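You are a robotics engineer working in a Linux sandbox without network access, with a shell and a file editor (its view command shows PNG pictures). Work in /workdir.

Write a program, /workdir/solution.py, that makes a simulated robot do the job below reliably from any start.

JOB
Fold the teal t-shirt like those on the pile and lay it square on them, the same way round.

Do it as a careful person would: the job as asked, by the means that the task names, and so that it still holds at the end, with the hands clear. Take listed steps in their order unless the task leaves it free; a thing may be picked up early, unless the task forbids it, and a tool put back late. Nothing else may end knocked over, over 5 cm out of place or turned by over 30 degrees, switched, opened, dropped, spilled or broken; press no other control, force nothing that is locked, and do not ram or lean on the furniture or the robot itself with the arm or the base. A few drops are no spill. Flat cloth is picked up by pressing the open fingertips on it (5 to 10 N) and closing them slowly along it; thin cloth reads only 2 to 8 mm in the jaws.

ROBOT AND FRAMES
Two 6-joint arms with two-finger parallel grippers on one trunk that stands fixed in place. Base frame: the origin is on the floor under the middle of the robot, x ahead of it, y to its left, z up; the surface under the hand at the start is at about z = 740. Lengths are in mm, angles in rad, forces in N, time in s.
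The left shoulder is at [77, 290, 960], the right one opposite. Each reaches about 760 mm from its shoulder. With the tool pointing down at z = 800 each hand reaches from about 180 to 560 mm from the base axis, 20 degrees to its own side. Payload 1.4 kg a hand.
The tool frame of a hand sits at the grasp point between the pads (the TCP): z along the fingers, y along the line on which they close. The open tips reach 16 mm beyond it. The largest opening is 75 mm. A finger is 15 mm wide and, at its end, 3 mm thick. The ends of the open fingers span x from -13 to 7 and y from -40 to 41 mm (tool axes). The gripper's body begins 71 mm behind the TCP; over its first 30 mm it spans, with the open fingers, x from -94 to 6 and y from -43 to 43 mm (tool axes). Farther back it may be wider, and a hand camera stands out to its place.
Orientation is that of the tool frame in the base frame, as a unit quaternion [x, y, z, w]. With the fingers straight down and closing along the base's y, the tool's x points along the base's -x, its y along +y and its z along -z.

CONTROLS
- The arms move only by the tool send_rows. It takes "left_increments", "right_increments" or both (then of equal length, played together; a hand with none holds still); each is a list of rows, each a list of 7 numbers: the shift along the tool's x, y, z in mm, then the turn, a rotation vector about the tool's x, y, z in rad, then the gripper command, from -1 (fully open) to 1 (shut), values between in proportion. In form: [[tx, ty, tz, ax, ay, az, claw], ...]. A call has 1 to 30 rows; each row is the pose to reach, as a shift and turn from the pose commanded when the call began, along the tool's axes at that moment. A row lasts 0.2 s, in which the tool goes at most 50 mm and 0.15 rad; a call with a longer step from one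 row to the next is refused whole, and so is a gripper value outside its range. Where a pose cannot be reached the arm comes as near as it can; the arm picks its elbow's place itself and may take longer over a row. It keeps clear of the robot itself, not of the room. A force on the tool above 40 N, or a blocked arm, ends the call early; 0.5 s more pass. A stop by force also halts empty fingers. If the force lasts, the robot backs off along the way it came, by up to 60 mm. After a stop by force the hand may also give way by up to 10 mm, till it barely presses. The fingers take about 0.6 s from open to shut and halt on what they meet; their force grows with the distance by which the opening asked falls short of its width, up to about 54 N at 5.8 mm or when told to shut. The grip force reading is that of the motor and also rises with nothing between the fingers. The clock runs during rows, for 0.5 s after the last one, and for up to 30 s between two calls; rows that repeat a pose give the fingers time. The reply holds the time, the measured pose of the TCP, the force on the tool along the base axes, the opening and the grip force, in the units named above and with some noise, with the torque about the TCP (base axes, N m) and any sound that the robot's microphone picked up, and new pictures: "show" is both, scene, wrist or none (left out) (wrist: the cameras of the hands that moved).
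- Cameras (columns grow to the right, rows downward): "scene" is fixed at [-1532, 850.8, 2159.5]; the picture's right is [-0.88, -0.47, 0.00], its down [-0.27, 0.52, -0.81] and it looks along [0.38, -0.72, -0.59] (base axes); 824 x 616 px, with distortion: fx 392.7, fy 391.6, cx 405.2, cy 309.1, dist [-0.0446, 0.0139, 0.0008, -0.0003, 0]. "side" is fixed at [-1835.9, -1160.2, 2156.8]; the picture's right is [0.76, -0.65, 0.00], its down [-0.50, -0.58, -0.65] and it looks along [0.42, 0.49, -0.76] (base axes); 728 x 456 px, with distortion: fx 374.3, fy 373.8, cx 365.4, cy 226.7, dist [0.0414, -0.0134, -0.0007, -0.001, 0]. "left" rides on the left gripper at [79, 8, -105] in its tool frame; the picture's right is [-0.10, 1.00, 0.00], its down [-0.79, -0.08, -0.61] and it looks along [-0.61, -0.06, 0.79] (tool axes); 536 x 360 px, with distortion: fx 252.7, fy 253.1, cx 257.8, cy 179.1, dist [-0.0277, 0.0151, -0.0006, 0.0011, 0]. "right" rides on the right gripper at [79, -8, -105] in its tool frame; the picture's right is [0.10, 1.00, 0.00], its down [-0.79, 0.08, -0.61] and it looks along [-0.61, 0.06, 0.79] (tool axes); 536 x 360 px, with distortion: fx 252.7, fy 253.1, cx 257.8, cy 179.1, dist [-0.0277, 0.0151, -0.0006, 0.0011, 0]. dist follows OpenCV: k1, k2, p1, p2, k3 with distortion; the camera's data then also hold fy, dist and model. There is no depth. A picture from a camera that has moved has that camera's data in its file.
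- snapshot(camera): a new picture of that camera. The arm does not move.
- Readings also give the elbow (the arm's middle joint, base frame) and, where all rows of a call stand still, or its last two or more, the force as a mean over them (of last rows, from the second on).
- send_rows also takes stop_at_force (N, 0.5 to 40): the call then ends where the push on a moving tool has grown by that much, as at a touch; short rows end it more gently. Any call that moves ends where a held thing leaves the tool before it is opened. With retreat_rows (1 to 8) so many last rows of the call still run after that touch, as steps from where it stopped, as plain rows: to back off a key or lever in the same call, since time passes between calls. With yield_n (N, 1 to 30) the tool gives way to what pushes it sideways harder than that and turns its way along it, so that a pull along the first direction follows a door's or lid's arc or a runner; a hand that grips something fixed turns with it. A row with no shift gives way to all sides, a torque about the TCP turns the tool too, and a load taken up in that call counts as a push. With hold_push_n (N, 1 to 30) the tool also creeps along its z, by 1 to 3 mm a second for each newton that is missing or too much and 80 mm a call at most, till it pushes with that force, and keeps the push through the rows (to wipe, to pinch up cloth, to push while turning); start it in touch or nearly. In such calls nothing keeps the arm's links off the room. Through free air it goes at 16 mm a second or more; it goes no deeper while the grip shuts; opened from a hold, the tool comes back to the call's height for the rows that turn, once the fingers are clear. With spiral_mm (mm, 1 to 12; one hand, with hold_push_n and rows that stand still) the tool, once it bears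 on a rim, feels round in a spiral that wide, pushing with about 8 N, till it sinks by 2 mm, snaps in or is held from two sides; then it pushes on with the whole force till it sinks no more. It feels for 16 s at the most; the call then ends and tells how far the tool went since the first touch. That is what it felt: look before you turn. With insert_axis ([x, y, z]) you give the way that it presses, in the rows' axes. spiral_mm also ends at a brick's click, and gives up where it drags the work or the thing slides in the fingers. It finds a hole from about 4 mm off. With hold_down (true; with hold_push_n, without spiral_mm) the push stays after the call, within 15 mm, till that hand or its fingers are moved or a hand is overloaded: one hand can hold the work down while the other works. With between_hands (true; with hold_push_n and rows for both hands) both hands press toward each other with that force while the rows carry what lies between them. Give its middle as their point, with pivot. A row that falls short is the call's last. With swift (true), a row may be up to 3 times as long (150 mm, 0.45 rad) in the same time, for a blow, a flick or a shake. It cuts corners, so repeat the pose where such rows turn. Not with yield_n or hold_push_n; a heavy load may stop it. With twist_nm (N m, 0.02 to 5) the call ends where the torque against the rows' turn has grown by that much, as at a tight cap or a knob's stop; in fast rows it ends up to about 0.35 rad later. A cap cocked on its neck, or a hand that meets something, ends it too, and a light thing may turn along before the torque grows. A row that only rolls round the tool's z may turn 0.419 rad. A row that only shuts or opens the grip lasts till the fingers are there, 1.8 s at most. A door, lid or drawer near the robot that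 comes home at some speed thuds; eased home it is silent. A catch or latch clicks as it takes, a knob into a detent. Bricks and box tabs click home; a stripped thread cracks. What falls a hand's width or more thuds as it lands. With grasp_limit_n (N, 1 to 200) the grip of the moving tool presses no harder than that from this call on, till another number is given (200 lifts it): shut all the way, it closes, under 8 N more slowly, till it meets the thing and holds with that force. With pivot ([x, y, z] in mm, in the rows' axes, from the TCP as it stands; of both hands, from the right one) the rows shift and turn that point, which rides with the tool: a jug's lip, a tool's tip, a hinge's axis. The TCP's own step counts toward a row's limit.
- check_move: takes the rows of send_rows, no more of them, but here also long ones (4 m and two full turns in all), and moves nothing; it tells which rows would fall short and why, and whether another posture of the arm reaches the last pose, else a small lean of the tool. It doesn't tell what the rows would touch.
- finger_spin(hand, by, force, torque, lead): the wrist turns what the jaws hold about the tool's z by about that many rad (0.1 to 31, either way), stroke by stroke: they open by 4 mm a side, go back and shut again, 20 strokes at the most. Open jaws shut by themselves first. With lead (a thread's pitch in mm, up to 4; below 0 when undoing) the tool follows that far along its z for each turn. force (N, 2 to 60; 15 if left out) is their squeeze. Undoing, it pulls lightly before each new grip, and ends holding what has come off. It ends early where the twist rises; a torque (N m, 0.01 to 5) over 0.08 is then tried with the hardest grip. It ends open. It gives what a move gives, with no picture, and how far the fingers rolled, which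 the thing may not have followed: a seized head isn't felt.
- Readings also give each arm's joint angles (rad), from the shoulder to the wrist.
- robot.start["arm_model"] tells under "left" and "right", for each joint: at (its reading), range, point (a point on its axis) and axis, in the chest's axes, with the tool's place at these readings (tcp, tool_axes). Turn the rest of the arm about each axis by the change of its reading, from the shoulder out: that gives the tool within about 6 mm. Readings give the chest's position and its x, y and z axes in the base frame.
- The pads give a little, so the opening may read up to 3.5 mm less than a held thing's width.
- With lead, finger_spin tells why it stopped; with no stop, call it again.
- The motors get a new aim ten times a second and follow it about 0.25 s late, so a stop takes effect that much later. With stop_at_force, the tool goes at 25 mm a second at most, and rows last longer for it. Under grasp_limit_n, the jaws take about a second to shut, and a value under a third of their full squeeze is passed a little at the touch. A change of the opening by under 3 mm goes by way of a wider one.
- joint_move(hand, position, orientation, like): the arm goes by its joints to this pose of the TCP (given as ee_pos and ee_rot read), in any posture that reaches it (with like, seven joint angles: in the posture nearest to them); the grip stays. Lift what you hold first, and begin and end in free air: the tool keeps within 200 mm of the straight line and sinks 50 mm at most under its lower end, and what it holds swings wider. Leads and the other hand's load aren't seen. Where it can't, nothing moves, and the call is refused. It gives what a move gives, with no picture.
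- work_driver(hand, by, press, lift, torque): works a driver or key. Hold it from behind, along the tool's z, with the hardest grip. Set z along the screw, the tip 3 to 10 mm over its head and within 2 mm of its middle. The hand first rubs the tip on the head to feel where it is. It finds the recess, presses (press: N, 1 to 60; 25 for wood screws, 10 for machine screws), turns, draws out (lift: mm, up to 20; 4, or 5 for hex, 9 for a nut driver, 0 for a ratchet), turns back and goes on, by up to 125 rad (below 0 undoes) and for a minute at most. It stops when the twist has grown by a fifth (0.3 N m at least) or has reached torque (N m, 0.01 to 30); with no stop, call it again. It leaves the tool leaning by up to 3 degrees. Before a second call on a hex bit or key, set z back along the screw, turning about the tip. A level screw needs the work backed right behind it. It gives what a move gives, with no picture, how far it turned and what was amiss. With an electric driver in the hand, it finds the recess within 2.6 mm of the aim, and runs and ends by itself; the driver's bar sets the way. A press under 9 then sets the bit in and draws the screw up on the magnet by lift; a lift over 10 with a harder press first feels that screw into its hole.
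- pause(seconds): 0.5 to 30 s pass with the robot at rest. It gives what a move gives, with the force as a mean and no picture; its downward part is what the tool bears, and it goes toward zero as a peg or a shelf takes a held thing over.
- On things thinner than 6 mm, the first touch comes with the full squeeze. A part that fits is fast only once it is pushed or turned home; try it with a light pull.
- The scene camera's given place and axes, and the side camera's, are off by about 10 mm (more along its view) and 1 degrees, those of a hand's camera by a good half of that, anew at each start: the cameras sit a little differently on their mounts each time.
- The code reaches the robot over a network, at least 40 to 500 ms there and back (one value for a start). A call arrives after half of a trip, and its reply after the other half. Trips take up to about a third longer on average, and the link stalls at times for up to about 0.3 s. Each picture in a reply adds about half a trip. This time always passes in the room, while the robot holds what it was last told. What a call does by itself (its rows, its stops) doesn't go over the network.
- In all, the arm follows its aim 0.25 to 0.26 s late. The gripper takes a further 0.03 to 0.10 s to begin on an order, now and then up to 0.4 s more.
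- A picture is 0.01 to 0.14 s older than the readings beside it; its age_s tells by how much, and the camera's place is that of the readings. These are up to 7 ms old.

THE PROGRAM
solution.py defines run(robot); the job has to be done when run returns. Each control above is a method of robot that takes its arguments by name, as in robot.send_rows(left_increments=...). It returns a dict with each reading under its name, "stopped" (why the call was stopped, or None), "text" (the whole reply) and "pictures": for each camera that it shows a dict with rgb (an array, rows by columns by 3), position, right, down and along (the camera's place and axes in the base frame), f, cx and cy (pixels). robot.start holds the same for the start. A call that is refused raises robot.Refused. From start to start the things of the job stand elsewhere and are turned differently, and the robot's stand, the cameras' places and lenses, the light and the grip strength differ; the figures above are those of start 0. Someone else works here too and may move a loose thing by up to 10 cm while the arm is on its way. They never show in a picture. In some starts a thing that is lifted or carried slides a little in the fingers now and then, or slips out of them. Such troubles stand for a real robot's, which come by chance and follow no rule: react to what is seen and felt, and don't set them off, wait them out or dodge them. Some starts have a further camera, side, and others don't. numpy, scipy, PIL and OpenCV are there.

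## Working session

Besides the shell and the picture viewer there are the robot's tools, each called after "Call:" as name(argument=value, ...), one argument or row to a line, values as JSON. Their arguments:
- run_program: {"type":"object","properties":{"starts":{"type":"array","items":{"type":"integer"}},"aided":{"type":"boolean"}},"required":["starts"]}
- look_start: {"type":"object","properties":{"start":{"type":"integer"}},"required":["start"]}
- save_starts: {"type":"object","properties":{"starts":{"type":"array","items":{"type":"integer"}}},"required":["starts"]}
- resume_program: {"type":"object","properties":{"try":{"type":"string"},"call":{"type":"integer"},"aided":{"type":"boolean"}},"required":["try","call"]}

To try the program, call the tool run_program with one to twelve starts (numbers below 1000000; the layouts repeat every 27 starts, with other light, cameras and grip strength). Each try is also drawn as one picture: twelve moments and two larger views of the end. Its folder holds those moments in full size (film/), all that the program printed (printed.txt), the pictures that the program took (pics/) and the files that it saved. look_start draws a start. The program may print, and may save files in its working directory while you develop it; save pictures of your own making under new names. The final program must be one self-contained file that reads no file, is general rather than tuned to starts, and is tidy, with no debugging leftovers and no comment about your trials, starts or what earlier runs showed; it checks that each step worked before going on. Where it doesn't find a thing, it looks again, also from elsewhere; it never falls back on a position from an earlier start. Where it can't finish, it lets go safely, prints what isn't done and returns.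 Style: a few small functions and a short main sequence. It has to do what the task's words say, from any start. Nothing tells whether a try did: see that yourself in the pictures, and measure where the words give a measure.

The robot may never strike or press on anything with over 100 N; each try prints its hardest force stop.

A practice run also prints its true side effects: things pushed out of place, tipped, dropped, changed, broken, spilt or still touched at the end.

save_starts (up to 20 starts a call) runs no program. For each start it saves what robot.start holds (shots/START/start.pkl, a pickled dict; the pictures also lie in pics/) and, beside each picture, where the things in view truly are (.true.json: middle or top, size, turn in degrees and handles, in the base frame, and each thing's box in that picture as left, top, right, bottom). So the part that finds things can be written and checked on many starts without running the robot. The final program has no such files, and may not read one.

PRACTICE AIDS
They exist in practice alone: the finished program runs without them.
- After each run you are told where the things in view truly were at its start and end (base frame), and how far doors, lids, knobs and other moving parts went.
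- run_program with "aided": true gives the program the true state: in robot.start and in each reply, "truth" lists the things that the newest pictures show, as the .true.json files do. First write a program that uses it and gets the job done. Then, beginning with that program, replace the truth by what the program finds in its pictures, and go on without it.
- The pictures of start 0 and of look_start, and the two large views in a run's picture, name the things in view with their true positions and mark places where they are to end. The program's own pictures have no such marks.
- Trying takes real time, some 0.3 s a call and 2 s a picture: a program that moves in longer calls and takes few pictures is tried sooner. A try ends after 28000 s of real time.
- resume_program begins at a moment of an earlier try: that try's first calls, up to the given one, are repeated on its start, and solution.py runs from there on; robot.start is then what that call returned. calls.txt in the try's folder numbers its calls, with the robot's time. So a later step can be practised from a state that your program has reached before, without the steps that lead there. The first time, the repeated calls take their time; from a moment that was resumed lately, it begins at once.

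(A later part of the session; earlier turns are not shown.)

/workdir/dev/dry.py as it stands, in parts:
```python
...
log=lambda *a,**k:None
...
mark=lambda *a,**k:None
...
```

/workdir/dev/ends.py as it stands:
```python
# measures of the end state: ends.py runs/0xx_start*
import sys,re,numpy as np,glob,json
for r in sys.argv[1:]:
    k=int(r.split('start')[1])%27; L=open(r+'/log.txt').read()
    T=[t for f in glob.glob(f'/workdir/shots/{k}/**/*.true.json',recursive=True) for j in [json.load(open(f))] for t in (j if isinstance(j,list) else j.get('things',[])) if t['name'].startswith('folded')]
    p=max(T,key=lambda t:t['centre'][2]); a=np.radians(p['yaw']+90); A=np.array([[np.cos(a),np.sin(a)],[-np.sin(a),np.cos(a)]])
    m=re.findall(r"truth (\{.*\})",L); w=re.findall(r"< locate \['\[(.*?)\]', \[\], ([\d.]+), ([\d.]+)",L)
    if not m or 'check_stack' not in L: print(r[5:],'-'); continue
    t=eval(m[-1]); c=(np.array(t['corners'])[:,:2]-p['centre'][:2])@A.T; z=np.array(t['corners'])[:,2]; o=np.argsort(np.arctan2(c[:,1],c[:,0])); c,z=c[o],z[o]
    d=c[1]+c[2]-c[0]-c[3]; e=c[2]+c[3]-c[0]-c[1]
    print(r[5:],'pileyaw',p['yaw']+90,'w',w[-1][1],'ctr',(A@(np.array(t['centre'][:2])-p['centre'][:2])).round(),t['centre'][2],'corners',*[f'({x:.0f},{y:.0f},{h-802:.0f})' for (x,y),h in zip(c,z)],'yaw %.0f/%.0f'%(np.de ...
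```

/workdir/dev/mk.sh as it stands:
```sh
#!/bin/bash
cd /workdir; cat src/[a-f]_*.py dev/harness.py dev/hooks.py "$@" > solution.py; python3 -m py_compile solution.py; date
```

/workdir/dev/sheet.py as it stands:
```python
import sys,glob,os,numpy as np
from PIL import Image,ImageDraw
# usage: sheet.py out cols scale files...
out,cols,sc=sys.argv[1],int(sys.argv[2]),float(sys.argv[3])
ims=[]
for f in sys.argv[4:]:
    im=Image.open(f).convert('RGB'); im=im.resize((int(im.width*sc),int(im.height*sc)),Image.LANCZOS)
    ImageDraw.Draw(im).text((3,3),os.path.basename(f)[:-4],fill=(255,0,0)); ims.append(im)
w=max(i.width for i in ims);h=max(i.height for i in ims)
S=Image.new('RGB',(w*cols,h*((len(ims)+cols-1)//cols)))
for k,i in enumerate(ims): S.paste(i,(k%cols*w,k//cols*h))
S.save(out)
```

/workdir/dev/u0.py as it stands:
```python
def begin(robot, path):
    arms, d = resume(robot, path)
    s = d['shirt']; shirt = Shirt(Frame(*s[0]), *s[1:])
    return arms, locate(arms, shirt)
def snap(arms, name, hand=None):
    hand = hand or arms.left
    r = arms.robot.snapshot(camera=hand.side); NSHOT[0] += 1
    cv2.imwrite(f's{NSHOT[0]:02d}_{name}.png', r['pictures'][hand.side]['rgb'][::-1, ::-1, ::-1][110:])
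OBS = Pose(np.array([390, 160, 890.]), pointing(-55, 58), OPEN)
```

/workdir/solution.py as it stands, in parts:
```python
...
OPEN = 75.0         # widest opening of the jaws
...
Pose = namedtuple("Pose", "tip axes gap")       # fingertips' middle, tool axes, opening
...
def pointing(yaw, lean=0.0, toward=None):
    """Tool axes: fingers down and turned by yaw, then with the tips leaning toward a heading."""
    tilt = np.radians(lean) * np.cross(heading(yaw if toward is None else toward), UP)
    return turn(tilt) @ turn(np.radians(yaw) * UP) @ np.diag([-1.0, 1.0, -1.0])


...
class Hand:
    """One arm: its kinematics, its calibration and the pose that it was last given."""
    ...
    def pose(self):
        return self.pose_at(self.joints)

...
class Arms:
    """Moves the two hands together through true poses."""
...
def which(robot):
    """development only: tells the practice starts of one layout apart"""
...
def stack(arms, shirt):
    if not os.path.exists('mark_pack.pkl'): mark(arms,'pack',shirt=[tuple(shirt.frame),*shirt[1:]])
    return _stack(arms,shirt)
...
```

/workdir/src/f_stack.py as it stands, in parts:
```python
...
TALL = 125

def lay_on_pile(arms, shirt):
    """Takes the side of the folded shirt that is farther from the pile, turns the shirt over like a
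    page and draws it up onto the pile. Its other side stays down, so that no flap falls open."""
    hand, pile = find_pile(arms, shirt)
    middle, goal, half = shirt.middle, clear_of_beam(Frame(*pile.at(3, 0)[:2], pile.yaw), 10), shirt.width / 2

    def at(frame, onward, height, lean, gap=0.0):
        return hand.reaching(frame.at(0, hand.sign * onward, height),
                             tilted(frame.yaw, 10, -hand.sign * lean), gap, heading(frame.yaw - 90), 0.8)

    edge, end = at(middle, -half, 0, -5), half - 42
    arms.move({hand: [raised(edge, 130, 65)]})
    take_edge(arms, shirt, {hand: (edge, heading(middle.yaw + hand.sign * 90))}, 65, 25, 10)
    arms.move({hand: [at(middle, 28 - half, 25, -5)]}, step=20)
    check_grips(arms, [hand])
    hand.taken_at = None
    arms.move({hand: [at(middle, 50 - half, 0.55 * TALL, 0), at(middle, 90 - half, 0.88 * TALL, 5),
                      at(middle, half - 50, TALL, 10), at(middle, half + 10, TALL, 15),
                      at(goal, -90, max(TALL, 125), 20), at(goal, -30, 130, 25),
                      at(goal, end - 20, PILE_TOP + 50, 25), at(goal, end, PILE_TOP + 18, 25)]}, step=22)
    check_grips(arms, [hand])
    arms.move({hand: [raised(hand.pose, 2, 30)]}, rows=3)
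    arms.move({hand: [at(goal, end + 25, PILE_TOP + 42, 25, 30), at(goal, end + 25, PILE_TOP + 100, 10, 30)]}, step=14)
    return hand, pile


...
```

```bash
cd /workdir && sed -i 's/arms.move({hand: \[raised(edge, 130, 65)\]})/arms.move({hand: [at(middle, -half, 120, -5, 65)]})/' src/f_stack.py && cat > dev/t15.py <<'E'
Hand.shift=np.zeros(3)
_bring=bring_to_pile
def bring_to_pile(arms, shirt):
    if not os.path.exists('mark_pack.pkl'): mark(arms,'pack',shirt=[tuple(shirt.frame),*shirt[1:]])
    return _bring(arms,shirt)
_sb=stand_by
def stand_by(hand): return Pose(np.array([400, 230, 900.]), pointing(-85, 58), OPEN) if hand.sign==1 else _sb(hand)
_mv=Arms.move
def move2(self, routes, *a, **k):
    r=_mv(self, routes, *a, **k)
    if sys._getframe(1).f_code.co_name=='lay_on_pile' and self.right.gap==0 and self.right.pose.tip[2]>800: snap(self,'carry')
    return r
move2.__code__=move2.__code__.replace(co_name='move_')
Arms.move=move2
_check=check_stack
def check_stack(arms,hand,pile):
    try: _check(arms,hand,pile)
    finally: snap(arms,'end')
E
cat > dev/v1.py <<'E'
_main=main
def main(robot):
    global TALL
    k=which(robot); TALL={1:105,6:105,10:105,17:105,4:145,9:145,14:145,19:145}.get(k,125); log('VARIANT',TALL)
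    _main(robot)
E
export OMP_NUM_THREADS=1; K="[5,21,3]" python3 dev/dry.py 2>&1 | cut -c1-250; dev/mk.sh dev/u0.py dev/t15.py dev/v1.py; python3 -m pyflakes solution.py 2>/dev/null | head
```

```text
 l(261,-91)+3/10 r(564,-183)+10/14 r(271,102)+3/8 l(575,191)+11/16 l(256,70)-0/28 r(256,-54)-0/28 r(516,-118)+5/155 [214.  62.  -1.] [ 374. -410.  -26.]  
 r(262,119)-0/7 l(554,242)+9/11 l(271,-102)+3/8 r(575,-191)+11/16 l(256,54)-0/28 r(256,-70)-0/28 r(543,-163)+5/1521 [232. -35.   7.] [ 449. -473.  -17.]  
 l(299,-62)+3/6 r(611,-120)+14/28 r(271,102)+3/8 l(575,191)+11/16 l(256,70)-0/28 r(256,-54)-0/28 r(545,-31)+4/343 [256.  86.   6.] [ 467. -346.  -14.]  
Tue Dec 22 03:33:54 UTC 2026
```

```bash
cd /workdir && cat > dev/r1.py <<'E'
def main(robot):
    arms, shirt = begin(robot, '/workdir/runs/024_start0/mark_pack.pkl')
    shirt = bring_to_pile(arms, shirt)
    check_stack(arms, *lay_on_pile(arms, shirt))
E
dev/mk.sh dev/u0.py dev/t15.py dev/r1.py
```

```text
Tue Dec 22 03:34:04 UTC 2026
```

Call:
resume_program(
  try="024_start0",
  call=58,
  aided=true,
)

```text
start 0: the program ran to its end; ended at 192 s after 28 calls; force stops 0; side effects: none; picture: runs/031_start0/film.png
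truly, at the start (base frame, mm): teal t-shirt middle [437.0, 44.0, 742.0]; folded teal t-shirt middle [410.0, -393.0, 792.0], turned -72.0 degrees; folded teal t-shirt middle [421.0, -392.0, 771.0], turned -71.0 degrees; folded teal t-shirt middle [413.0, -387.0, 750.0], turned -73.0 degrees
truly, at the end (base frame, mm): teal t-shirt middle [411.0, -401.0, 816.0]; folded teal t-shirt middle [411.0, -397.0, 792.0], turned -72.0 degrees; folded teal t-shirt middle [421.0, -392.0, 771.0], turned -71.0 degrees; folded teal t-shirt middle [413.0, -387.0, 750.0], turned -73.0 degrees
```

```bash
cd /workdir; grep -vE '^\[' runs/031_start0/log.txt | cut -c1-200; python3 dev/ends.py runs/031_start0; python3 dev/sheet.py dev/s.png 3 0.8 runs/031_start0/v*_r.png runs/031_start0/s*.png
```

```text
    resumed l aim [482.3 175.1 930. ] err [ 0.6 -0.3 -3.9] rot [0.  0.5 0.1] r aim [ 547.2 -178.   930. ] err [-0.6 -1.3 -5.4] rot [-0.1  0.8 -0.2]
> locate
       locate r aim [474.3 -47.4 970. ] err [-1.2  2.8  0.4] l aim [400. 230. 900.] err [-1.3  2.5 -4.2]
    fit locate ['[215.3  12.3  -2.1 187.7 224.8]', 'miss[1.1 3.8 7.9]']
    truth {'centre': [553.0, -7.0, 752.0], 'corners': [[459.0, -98.0, 754.0], [659.0, -102.0, 744.0], [662.0, 82.0, 744.0], [463.0, 88.0, 760.0]], 'top_z': 784.0}
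< locate ['[215.3  12.3  -2.1]', [], 187.7, 224.8]
MARK pack call 61
> bring_to_pile
> find_pile
       find_pile r aim [ 375. -385. 1010.] err [-3.5 -0.1 -3.3] l aim [400. 230. 900.] err [-3.4  1.9 -5.3]
       find_pile r aim [ 390.2 -390.1 1010. ] err [-1.1  0.4 -0.4] l aim [400. 230. 900.] err [-3.4  1.9 -5.3]
< find_pile ['right', '[ 399.1 -392.8   18.6]']
       slide l aim [400. 230. 900.] err [-4.   1.8 -5.7] r aim [530.    0.7 842. ] err [-1.4  2.2  1.5]
       slide r aim [530.    0.7 774. ] err [-6.  -2.6 -0.4]
> press
       press r aim [530.    0.7 750. ] err [-1.4  2.1  4.4]
       press r aim [530.    0.7 745. ] err [-1.3  2.2  8.4]
       press r aim [530.    0.7 740.4] err [-0.4  2.6 12.9]
       press r aim [530.    0.7 736.7] err [-0.5  2.6 15.1]
< press {'r': 15.3}
       slide r aim [ 284.6 -174.5  736.7] err [34.7 21.7 12. ]
       slide r aim [ 284.6 -174.5  817. ] err [5.3 5.3 1.7]
> locate
       locate r aim [ 326.8 -186.8  981.2] err [-0.9 -1.9 -0.5] l aim [400. 230. 900.] err [-4.8  2.  -6.7]
    fit locate ['[  28.9 -256.8   18.9  184.4  217.3]', 'miss[0.8 3.7 6.9]']
    truth {'centre': [345.0, -154.0, 752.0], 'corners': [[290.0, -273.0, 751.0], [480.0, -205.0, 744.0], [420.0, -32.0, 744.0], [225.0, -98.0, 755.0]], 'top_z': 784.0}
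< locate ['[  28.9 -256.8   18.9]', [], 184.4, 217.3]
< bring_to_pile ['[  28.9 -256.8   18.9]', [], 184.4, 217.3]
> lay_on_pile
> find_pile
       find_pile r aim [ 375. -385. 1010.] err [ 0.8 -0.7 -2. ] l aim [400. 230. 900.] err [-4.8  2.  -6.7]
       find_pile r aim [ 391.9 -389.7 1010. ] err [ 0.2  1.1 -2. ] l aim [400. 230. 900.] err [-5.4  1.9 -7.1]
< find_pile ['right', '[ 398.8 -393.    18.6]']
       lay_on_pile r aim [312.4 -62.5 860. ] err [-3.9 -2.7 -2.7]
> take_edge
       take_edge r aim [320.  -84.7 792.8] err [-0.7 -1.3 -2.8]
    fit edge_shift ['[-0.   0.1]', 'miss[1.3 2.1 2.7]']
       take_edge r aim [320.  -84.6 762.8] err [-7.1 -6.1 -4.5]
> press
       press r aim [320.  -84.6 740.8] err [-2.  -1.5  3.9]
< press {'r': 2.0}
       take_edge r aim [320.5 -86.1 738. ] err [  3.8 -12.    7.9]
< take_edge {'r': '[-0.   0.1  0. ]'}
       lay_on_pile r aim [321.5 -89.  765. ] err [ 1.9 -1.9 -2.6]
       lay_on_pile r aim [ 417.7 -439.6  820. ] err [1.5 0.7 1.7]
       lay_on_pile r aim [ 417.7 -439.6  822. ] err [ 1.3 -0.6  0.8]
       lay_on_pile r aim [ 425.6 -463.3  902. ] err [-1.1  1.  -4. ]
< lay_on_pile ['right', '[ 398.8 -393.    18.6]']
> check_stack
       check_stack r aim [ 392.5 -389.8 1010. ] err [-1.4  0.7 -0.7] l aim [400. 230. 900.] err [-6.7  1.3 -7.9]
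    truth {'centre': [411.0, -401.0, 816.0], 'corners': [[351.0, -487.0, 850.0], [534.0, -453.0, 825.0], [488.0, -275.0, 819.0], [296.0, -339.0, 810.0]], 'top_z': 870.0}
< check_stack None
031_start0 pileyaw 18.0 w 184.4 ctr [-2. -8.] 816.0 corners (-85,-71,48) (99,-95,23) (111,88,17) (-92,87,8) yaw -3/-1 top 68.0
```

View /workdir/dev/s.png

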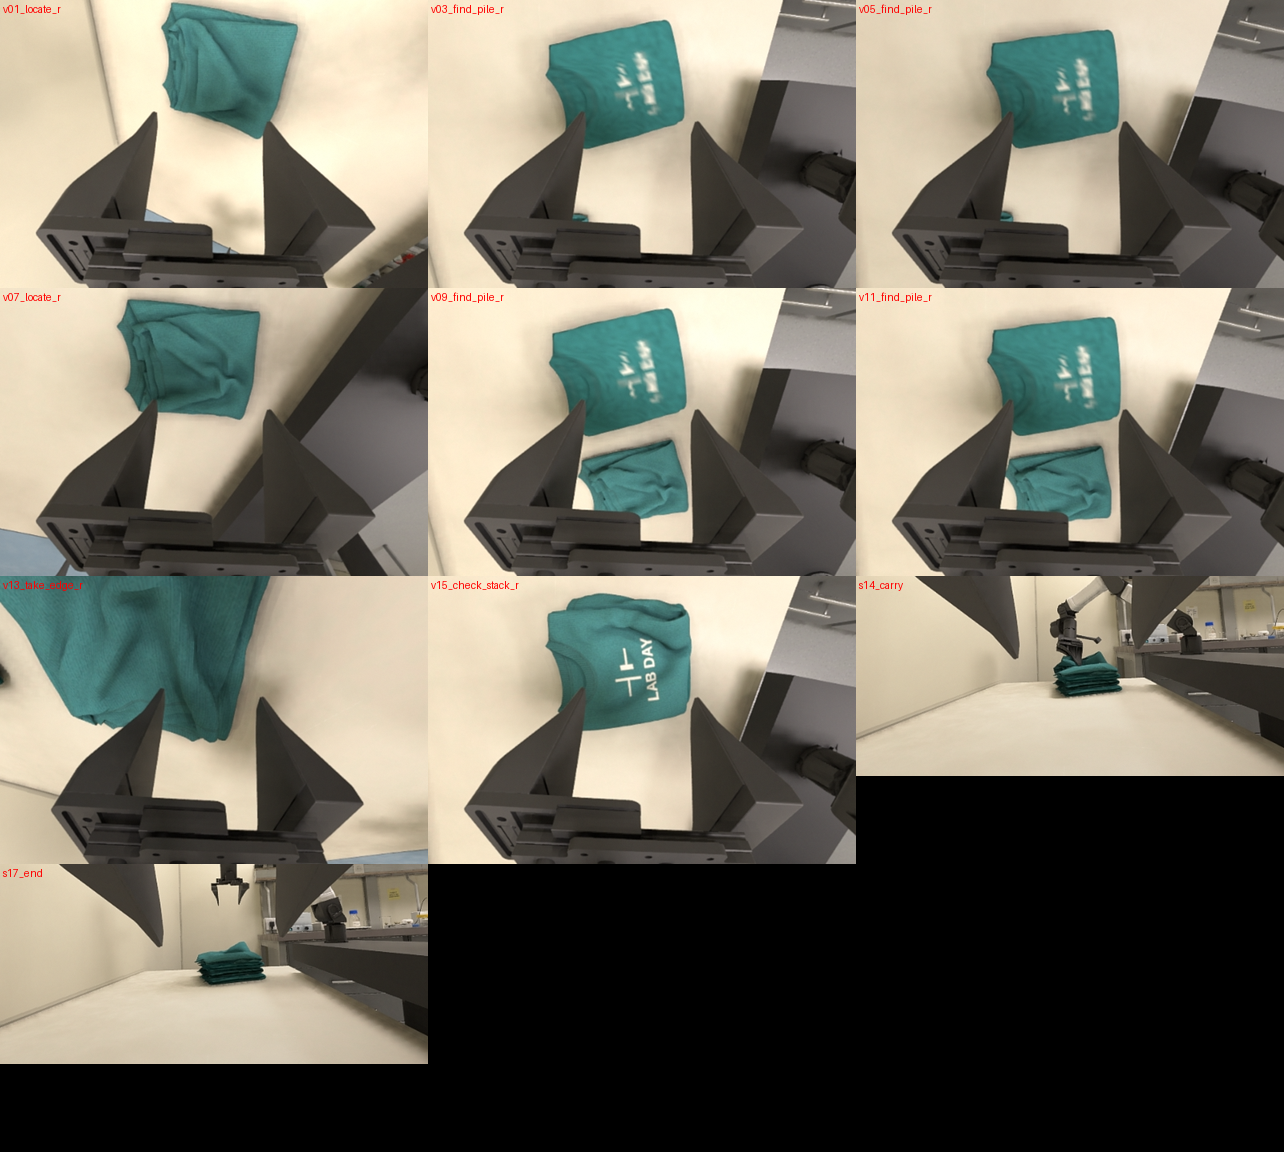

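```bash
cd /workdir && python3 - <<'E'
from PIL import Image
d='/workdir/runs/031_start0/'
o=Image.new('RGB',(1280,900))
o.paste(Image.open(d+'s14_carry.png').crop((210,60,370,170)).resize((640,440),Image.LANCZOS),(0,0))
o.paste(Image.open(d+'s17_end.png').crop((210,60,370,170)).resize((640,440),Image.LANCZOS),(640,0))
o.paste(Image.open(d+'v15_check_stack_r.png').crop((110,0,390,200)).resize((640,457),Image.LANCZOS),(0,440))
o.paste(Image.open(d+'v07_locate_r.png').crop((110,0,390,200)).resize((640,457),Image.LANCZOS),(640,440))
o.save('/workdir/dev/s.png')
E
```

```text
(no output)
```

View /workdir/dev/s.png

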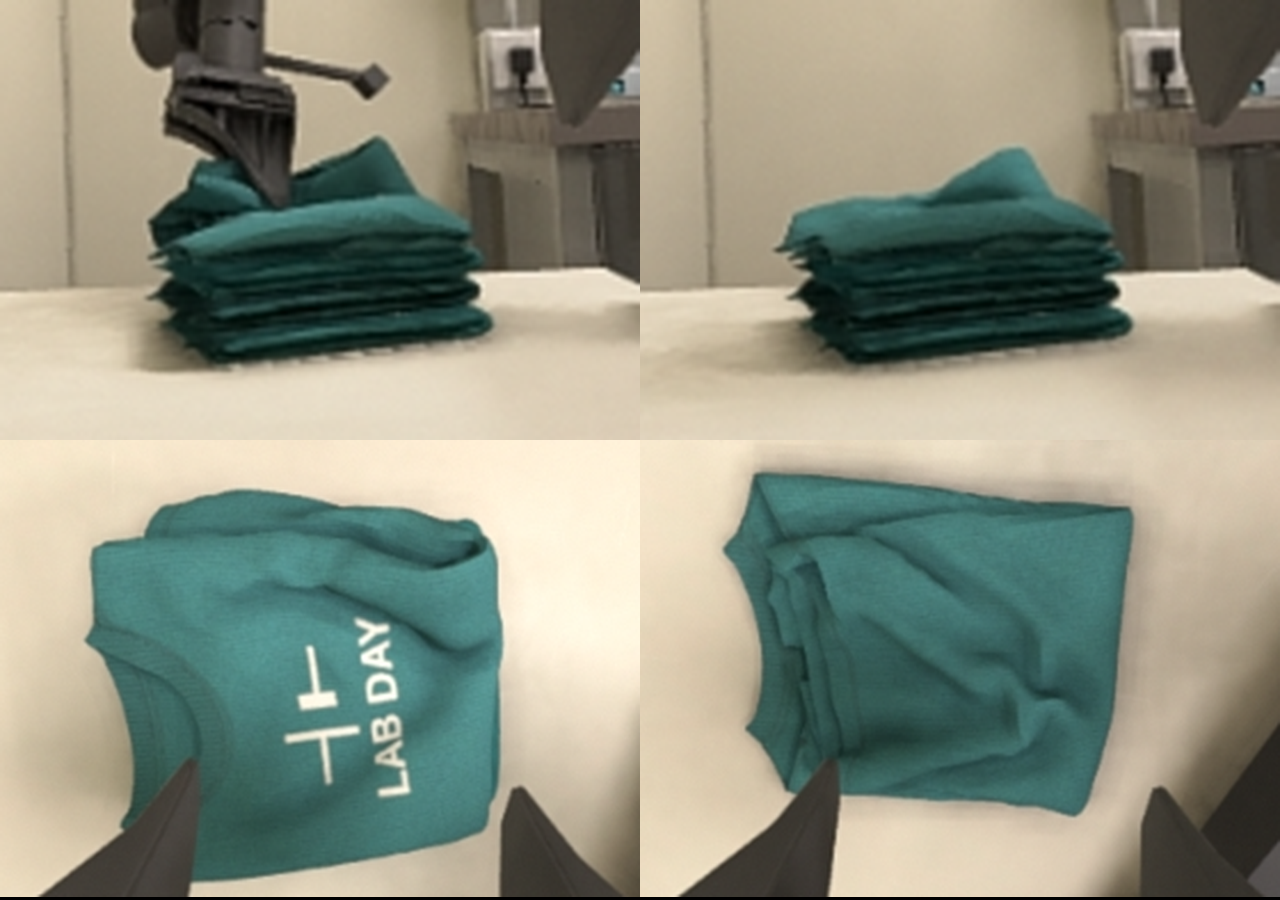

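```bash
cd /workdir; ls; ls dev src runs | head -150; wc -l src/*.py; cat src/a_head.py src/b_arms.py
```

```text
__pycache__
dev
log.txt
pics
runs
shots
solution.py
src
start0
dev:
all0.png
all10.png
all20.png
base.py
beam.py
brief.sh
c2.py
c3.py
c4.py
c5.py
c6.py
c7.py
c8.py
c9.py
cal.pkl
cal2.pkl
caldata.pkl
caltest.py
dry.py
e1.py
e2.py
ends.py
geo.py
geo2.py
geo3.py
harness.py
hooks.py
kin.py
list.py
m1.py
m2.py
m3.py
m4.py
mk.sh
old_e_fold.py
old_f_stack.py
pnp.py
prof.py
r1.py
reach.py
reach2.py
s.png
sheet.py
sweep.pkl
sweep.py
t.png
t1.py
t10.py
t11.py
t12.py
t13.py
t14.py
t15.py
t2.py
t3.py
t4.py
t5.py
t6.py
t7.py
t8.py
t9.py
top.py
u0.py
u1.py
u2.py
u3.py
u4.py
u5.py
v1.py
vis.py
x1.py
x2.py
x3.py

runs:
003_start3
004_start0
005_start0
006_start0
006_start16
006_start21
006_start27
006_start3
006_start54
007_start0
007_start19
007_start24
008_start0
010_start0
010_start27
010_start54
011_start0
012_start0
013_start0
013_start108
013_start27
013_start54
013_start81
014_start0
014_start108
014_start27
014_start54
014_start81
015_start0
015_start13
015_start18
015_start19
015_start24
015_start27
015_start3
015_start54
016_start54
017_start54
018_start0
018_start108
018_start13
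018_start18
018_start19
018_start21
018_start24
018_start26
018_start27
018_start3
018_start54
018_start81
019_start19
019_start21
019_start24
019_start3
020_start23
021_start0
021_start12
021_start13
021_start15
021_start18
021_start19
021_start20
021_start21
021_start22
021_start23
021_start24
021_start3
022_start0
023_start0
023_start12
023_start13
023_start15
023_start19
023_start20
  117 src/a_head.py
  181 src/b_arms.py
  139 src/c_see.py
  123 src/d_find.py
  169 src/e_fold.py
   91 src/f_stack.py
  820 total
"""Folds the teal t-shirt like those on the pile and lays it square on them."""
from collections import namedtuple
from contextlib import suppress

import cv2
import numpy as np
from scipy.ndimage import gaussian_filter1d, map_coordinates
from scipy.optimize import least_squares
from scipy.spatial.transform import Rotation

TABLE = 740.0       # height of the work top, mm
TIP = 16.0          # the fingertips lie this far beyond the TCP
OPEN = 75.0         # widest opening of the jaws
PILE_TOP = 62.0     # height of the pile above the table
BEAM_X = 165.0      # front of the robot's cross-beam, which is as high as the pile's top
WORK_X = 243.0      # the hem lies this far ahead while the shirt is folded
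UP = np.array([0.0, 0.0, 1.0])

# Half outlines as (along, across) in mm: the flat shirt from its hem, a folded one from its middle.
SHIRT_HALF = [(0, 166.5), (262, 166), (249, 203), (334, 257), (346.5, 252.5), (377.5, 200),
              (404, 150), (435, 70), (448, 52.5), (437, 30), (432, 0)]
FOLDED_HALF = [(-110, 0), (-109, 70), (-100, 85), (0, 90), (83, 92), (97, 68), (110, 49),
               (100, 28), (96, 0)]

Pose = namedtuple("Pose", "tip axes gap")       # fingertips' middle, tool axes, opening
Camera = namedtuple("Camera", "matrix dist axes place")
View = namedtuple("View", "hand joints picture")


class Trouble(Exception):
    """A step that did not work."""


# ---------------------------------------------------------------- geometry

def turn(vector):
    """Rotation matrix of a rotation vector."""
    return cv2.Rodrigues(np.asarray(vector, float))[0]


def turn_between(a, b):
    """Rotation vector that takes the axes a to the axes b."""
    return Rotation.from_matrix(b @ a.T).as_rotvec()


def heading(degrees):
    return np.array([np.cos(np.radians(degrees)), np.sin(np.radians(degrees)), 0.0])


def pointing(yaw, lean=0.0, toward=None):
    """Tool axes: fingers down and turned by yaw, then with the tips leaning toward a heading."""
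    tilt = np.radians(lean) * np.cross(heading(yaw if toward is None else toward), UP)
    return turn(tilt) @ turn(np.radians(yaw) * UP) @ np.diag([-1.0, 1.0, -1.0])


def tilted(yaw, ahead=0.0, leftward=0.0, roll=0.0):
    """Tool axes with the tips leaning ahead and to the left of a heading, rolled anticlockwise."""
    toward = yaw + np.degrees(np.arctan2(leftward, ahead))
    return pointing(yaw + roll, np.hypot(ahead, leftward), toward)


def raised(pose, by, gap=None):
    return Pose(pose.tip + by * UP, pose.axes, pose.gap if gap is None else gap)


class Frame(namedtuple("Frame", "x y yaw")):
    """Where a thing lies: its origin and the heading of its collar."""

    def at(self, along, across, height=0.0):
        origin = np.array([self.x, self.y, TABLE + height])
        return origin + along * heading(self.yaw) + across * heading(self.yaw + 90)

    def local(self, points):
        axes = np.array([heading(self.yaw)[:2], heading(self.yaw + 90)[:2]])
        return (np.asarray(points)[..., :2] - [self.x, self.y]) @ axes.T


def joined(left, right):
    """A whole outline from its two halves."""
    right = np.array(right, float)
    return np.vstack([left, right[right[:, 1] > 0][::-1] * [1, -1]])


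class Shirt(namedtuple("Shirt", "frame spread width start", defaults=((1, -1), 186.0, 0.0))):
    """The shirt on the table: its frame, the sides that are still spread out (1 left, -1 right),
    its width between the side folds, and how far along its near end lies."""

    def outline(self):
        folded = [(self.start, self.width / 2), (422, self.width / 2)] + SHIRT_HALF[-4:]
        return joined(*(SHIRT_HALF if side in self.spread else folded for side in (1, -1)))

    @property
    def halved(self):
        return self.start > 120

    @property
    def middle(self):
        return Frame(*self.frame.at((self.start + 445) / 2, 0)[:2], self.frame.yaw)

    def beyond(self, points):
        return outside(self.frame.local(points), self.outline())


def outside(points, outline):
    """Signed distance of points from an outline, positive outside it."""
    side = np.roll(outline, -1, 0) - outline
    offset = points[:, None] - outline
    share = np.clip((offset * side).sum(2) / (side * side).sum(1), 0, 1)
    distance = np.linalg.norm(offset - share[..., None] * side, axis=2).min(1)
    spans = (offset[..., 1] > 0) != (offset[..., 1] > side[:, 1])
    left = (side[:, 0] * offset[..., 1] - side[:, 1] * offset[..., 0]) * side[:, 1] > 0
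    return np.where((spans & left).sum(1) % 2, -distance, distance)


SHIRT = joined(SHIRT_HALF, SHIRT_HALF)
FOLDED = joined(FOLDED_HALF, FOLDED_HALF)


# ---------------------------------------------------------------- arms

class Hand:
    """One arm: its kinematics, its calibration and the pose that it was last given."""
    JOINTS = [0, 1, 3, 4, 5, 6]
    FRICTION_LAG = np.radians([0.35, 1.2, 1.0, 0.8, 0.7, 0.7])

    def __init__(self, start, side):
        model = start["arm_model"][side]
        chest, origin = np.array(start["chest axes"]).T, np.array(start["chest position"])
        self.side, self.sign = side, 1 if side == "left" else -1
        self.zero, self.range, points, axes = (
            np.array(model[key])[self.JOINTS] for key in ("at", "range", "point", "axis"))
        self.points, self.hinges = points @ chest.T + origin, axes @ chest.T
        self.tcp = chest @ model["tcp"] + origin
        self.tool = Rotation.from_matrix(chest @ np.array(model["tool_axes"]).T).as_matrix()
        self.offset = np.zeros(6)       # true joint angles less the read ones
        self.shift = np.zeros(3)        # true place of the arm less the read one
        self.mount = np.zeros(6)        # turn and shift of the camera on its mount
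        self.gap = OPEN
        self.taken_at = None            # where it last pinched the cloth
        self.restart(start)

    def restart(self, reply):
        """Takes the measured pose for the commanded one."""
        self.joints, self.lead = self.read_joints(reply), np.zeros(6)
        self.sent = self.forward(self.joints)[:2]

    def read_joints(self, reply):
        return np.array(reply[self.side + "_joint angles"])[self.JOINTS]

    def forward(self, joints):
        """TCP, tool axes, and the joints' points and axes."""
        spin, shift, points, hinges = np.eye(3), np.zeros(3), [], []
        for point, hinge, angle in zip(self.points, self.hinges, joints - self.zero):
            points.append(spin @ point + shift)
            hinges.append(spin @ hinge)
            spin = spin @ turn(hinge * angle)
            shift = points[-1] - spin @ point
        return spin @ self.tcp + shift, spin @ self.tool, np.array(points), np.array(hinges)

    def truly(self, joints):
        """The same for the real arm that has these readings."""
        tcp, axes, points, hinges = self.forward(joints + self.offset)
        return tcp + self.shift, axes, points + self.shift, hinges

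    def pose_at(self, joints):
        tcp, axes = self.truly(joints)[:2]
        return Pose(tcp + TIP * axes[:, 2], axes, self.gap)

    @property
    def pose(self):
        return self.pose_at(self.joints)

    def solve(self, pose, joints=None, margin=0.04):
        """The joint readings that truly give a pose, and by how much they miss it."""
        joints = self.joints if joints is None else joints
        low, high = self.range[:, 0] + margin, self.range[:, 1] - margin
        low[2], high[2] = 0.48, high[2] - 0.1       # the elbow stays well bent
        for _ in range(40):
            tcp, axes, points, hinges = self.truly(joints)
            tip = tcp + TIP * axes[:, 2]
            miss = np.r_[pose.tip - tip, 100 * turn_between(axes, pose.axes)]
            slopes = np.vstack([np.cross(hinges, tip - points).T, 100 * hinges.T])
            for _ in range(2):
                step = np.linalg.solve(slopes.T @ slopes + 30 * np.eye(6), slopes.T @ miss)
                slopes[:, ((joints <= low) & (step < 0)) | ((joints >= high) & (step > 0))] = 0
            longest = np.abs(step).max()
            joints = np.clip(joints + step * min(1, 0.3 / (longest + 1e-9)), low, high)
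            if longest < 5e-4:
                break
        return joints, np.linalg.norm(miss)

    def reaching(self, tip, axes, gap, hinge=None, bent=0.95):
        """A pose at this point that leans about the hinge just enough to keep the elbow bent."""
        tip, leans = np.array(tip, float), np.arange(0, 66, 2)
        if hinge is None:
            hinge = np.cross(tip - self.points[0], UP)
        else:
            leans = sorted([*leans, *-leans[1:]], key=abs)
        for lean in np.radians(leans):
            pose = Pose(tip, turn(lean * hinge / np.linalg.norm(hinge)) @ axes, gap)
            joints, miss = self.solve(pose, self.zero, 0.1)
            if miss < 1 and joints[2] > bent:
                return pose
        raise Trouble(f"the {self.side} hand does not reach {np.round(tip)}")

    def command(self, pose):
        """The pose to send for a true one: calibrated, and led so as to overcome friction."""
        joints = self.solve(pose)[0]
        self.lead = np.clip(self.lead + 4 * (joints - self.joints),
                            -self.FRICTION_LAG, self.FRICTION_LAG)
        self.joints, self.gap = joints, pose.gap
        return (*self.forward(joints + self.lead)[:2], pose.gap)

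    def camera(self, view):
        """The camera of a view, where it truly was."""
        picture = view.picture
        read_tcp, read_axes = self.forward(view.joints)[:2]
        tcp, axes = self.truly(view.joints)[:2]
        looks = np.array([picture["right"], picture["down"], picture["along"]]).T
        place = read_axes.T @ (picture["position"] - read_tcp) + self.mount[3:]
        matrix = np.array([[picture["f"], 0, picture["cx"]],
                           [0, picture.get("fy", picture["f"]), picture["cy"]], [0, 0, 1]])
        return Camera(matrix, np.array(picture.get("dist", np.zeros(5)), float),
                      axes @ turn(self.mount[:3]) @ read_axes.T @ looks, tcp + axes @ place)


def between(a, b, share):
    return Pose(a[0] + share * (b[0] - a[0]), turn(share * turn_between(a[1], b[1])) @ a[1],
                a[2] + share * (b[2] - a[2]))


def rows_needed(a, b, step, spin):
    return int(np.ceil(max(np.linalg.norm(b[0] - a[0]) / step,
                           np.linalg.norm(turn_between(a[1], b[1])) / spin, 1e-6)))


class Arms:
    """Moves the two hands together through true poses."""

    def __init__(self, robot):
        self.robot, self.reply = robot, robot.start
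        self.left, self.right = Hand(robot.start, "left"), Hand(robot.start, "right")
        self.hands = (self.left, self.right)

    def move(self, routes, step=32.0, rows=1, rest=0, look=False):
        """Leads each hand through its list of poses, `step` mm a row; returns its views if asked."""
        last = {hand: hand.pose for hand in routes}
        sent = {hand: [(*hand.sent, hand.gap)] for hand in routes}
        for goals in zip(*routes.values()):
            goals = dict(zip(routes, goals))
            count = max(rows, *(rows_needed(last[h], goals[h], step, 0.11) for h in routes))
            for k in range(1, count + 1):
                aims = {h: h.command(between(last[h], goals[h], k / count)) for h in routes}
                parts = max(rows_needed(sent[h][-1], aims[h], 48, 0.145) for h in routes)
                for hand, path in sent.items():
                    path += [between(path[-1], aims[hand], (n + 1) / parts) for n in range(parts)]
            last = goals
        paths = {hand: path[1:] + path[-1:] * rest for hand, path in sent.items()}
        total = len(next(iter(paths.values())))
        for first in range(0, total, 30):
            self.send({hand: path[first:first + 30] for hand, path in paths.items()},
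                      "wrist" if look and first + 30 >= total else "none")
        return self.views(routes) if look else None

    def send(self, paths, show):
        rows = {}
        for hand, path in paths.items():
            tcp, axes = hand.sent
            rows[hand.side + "_increments"] = [
                [*(axes.T @ (p - tcp)).tolist(), *(axes.T @ turn_between(axes, r)).tolist(),
                 float(np.clip(1 - 2 * gap / OPEN, -1, 1))] for p, r, gap in path]
            hand.sent = path[-1][:2]
        self.reply = self.robot.send_rows(show=show, **rows)
        if self.reply["stopped"] or "out of reach" in self.reply["text"]:
            for hand in paths:
                hand.restart(self.reply)
            raise Trouble(self.reply["stopped"] or "a hand could not get where it had to")

    def views(self, hands):
        return [View(hand, hand.read_joints(self.reply), self.reply["pictures"][hand.side])
                for hand in hands]

    def settle(self):
        """Ties the robot's own aim to the pose that was last given; in free air only."""
        for hand in self.hands:
            with suppress(self.robot.Refused):
                self.reply = self.robot.joint_move(
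                    hand=hand.side, position=hand.sent[0].tolist(),
                    orientation=Rotation.from_matrix(hand.sent[1]).as_quat().tolist())

    def other(self, hand):
        return self.right if hand is self.left else self.left

    def push(self, hand):
        return self.reply[hand.side + "_wrist_force"][2]

    def holds(self, hand):
        return hand.gap == 0 and self.reply[hand.side + "_gripper_width"] > 0.8
```

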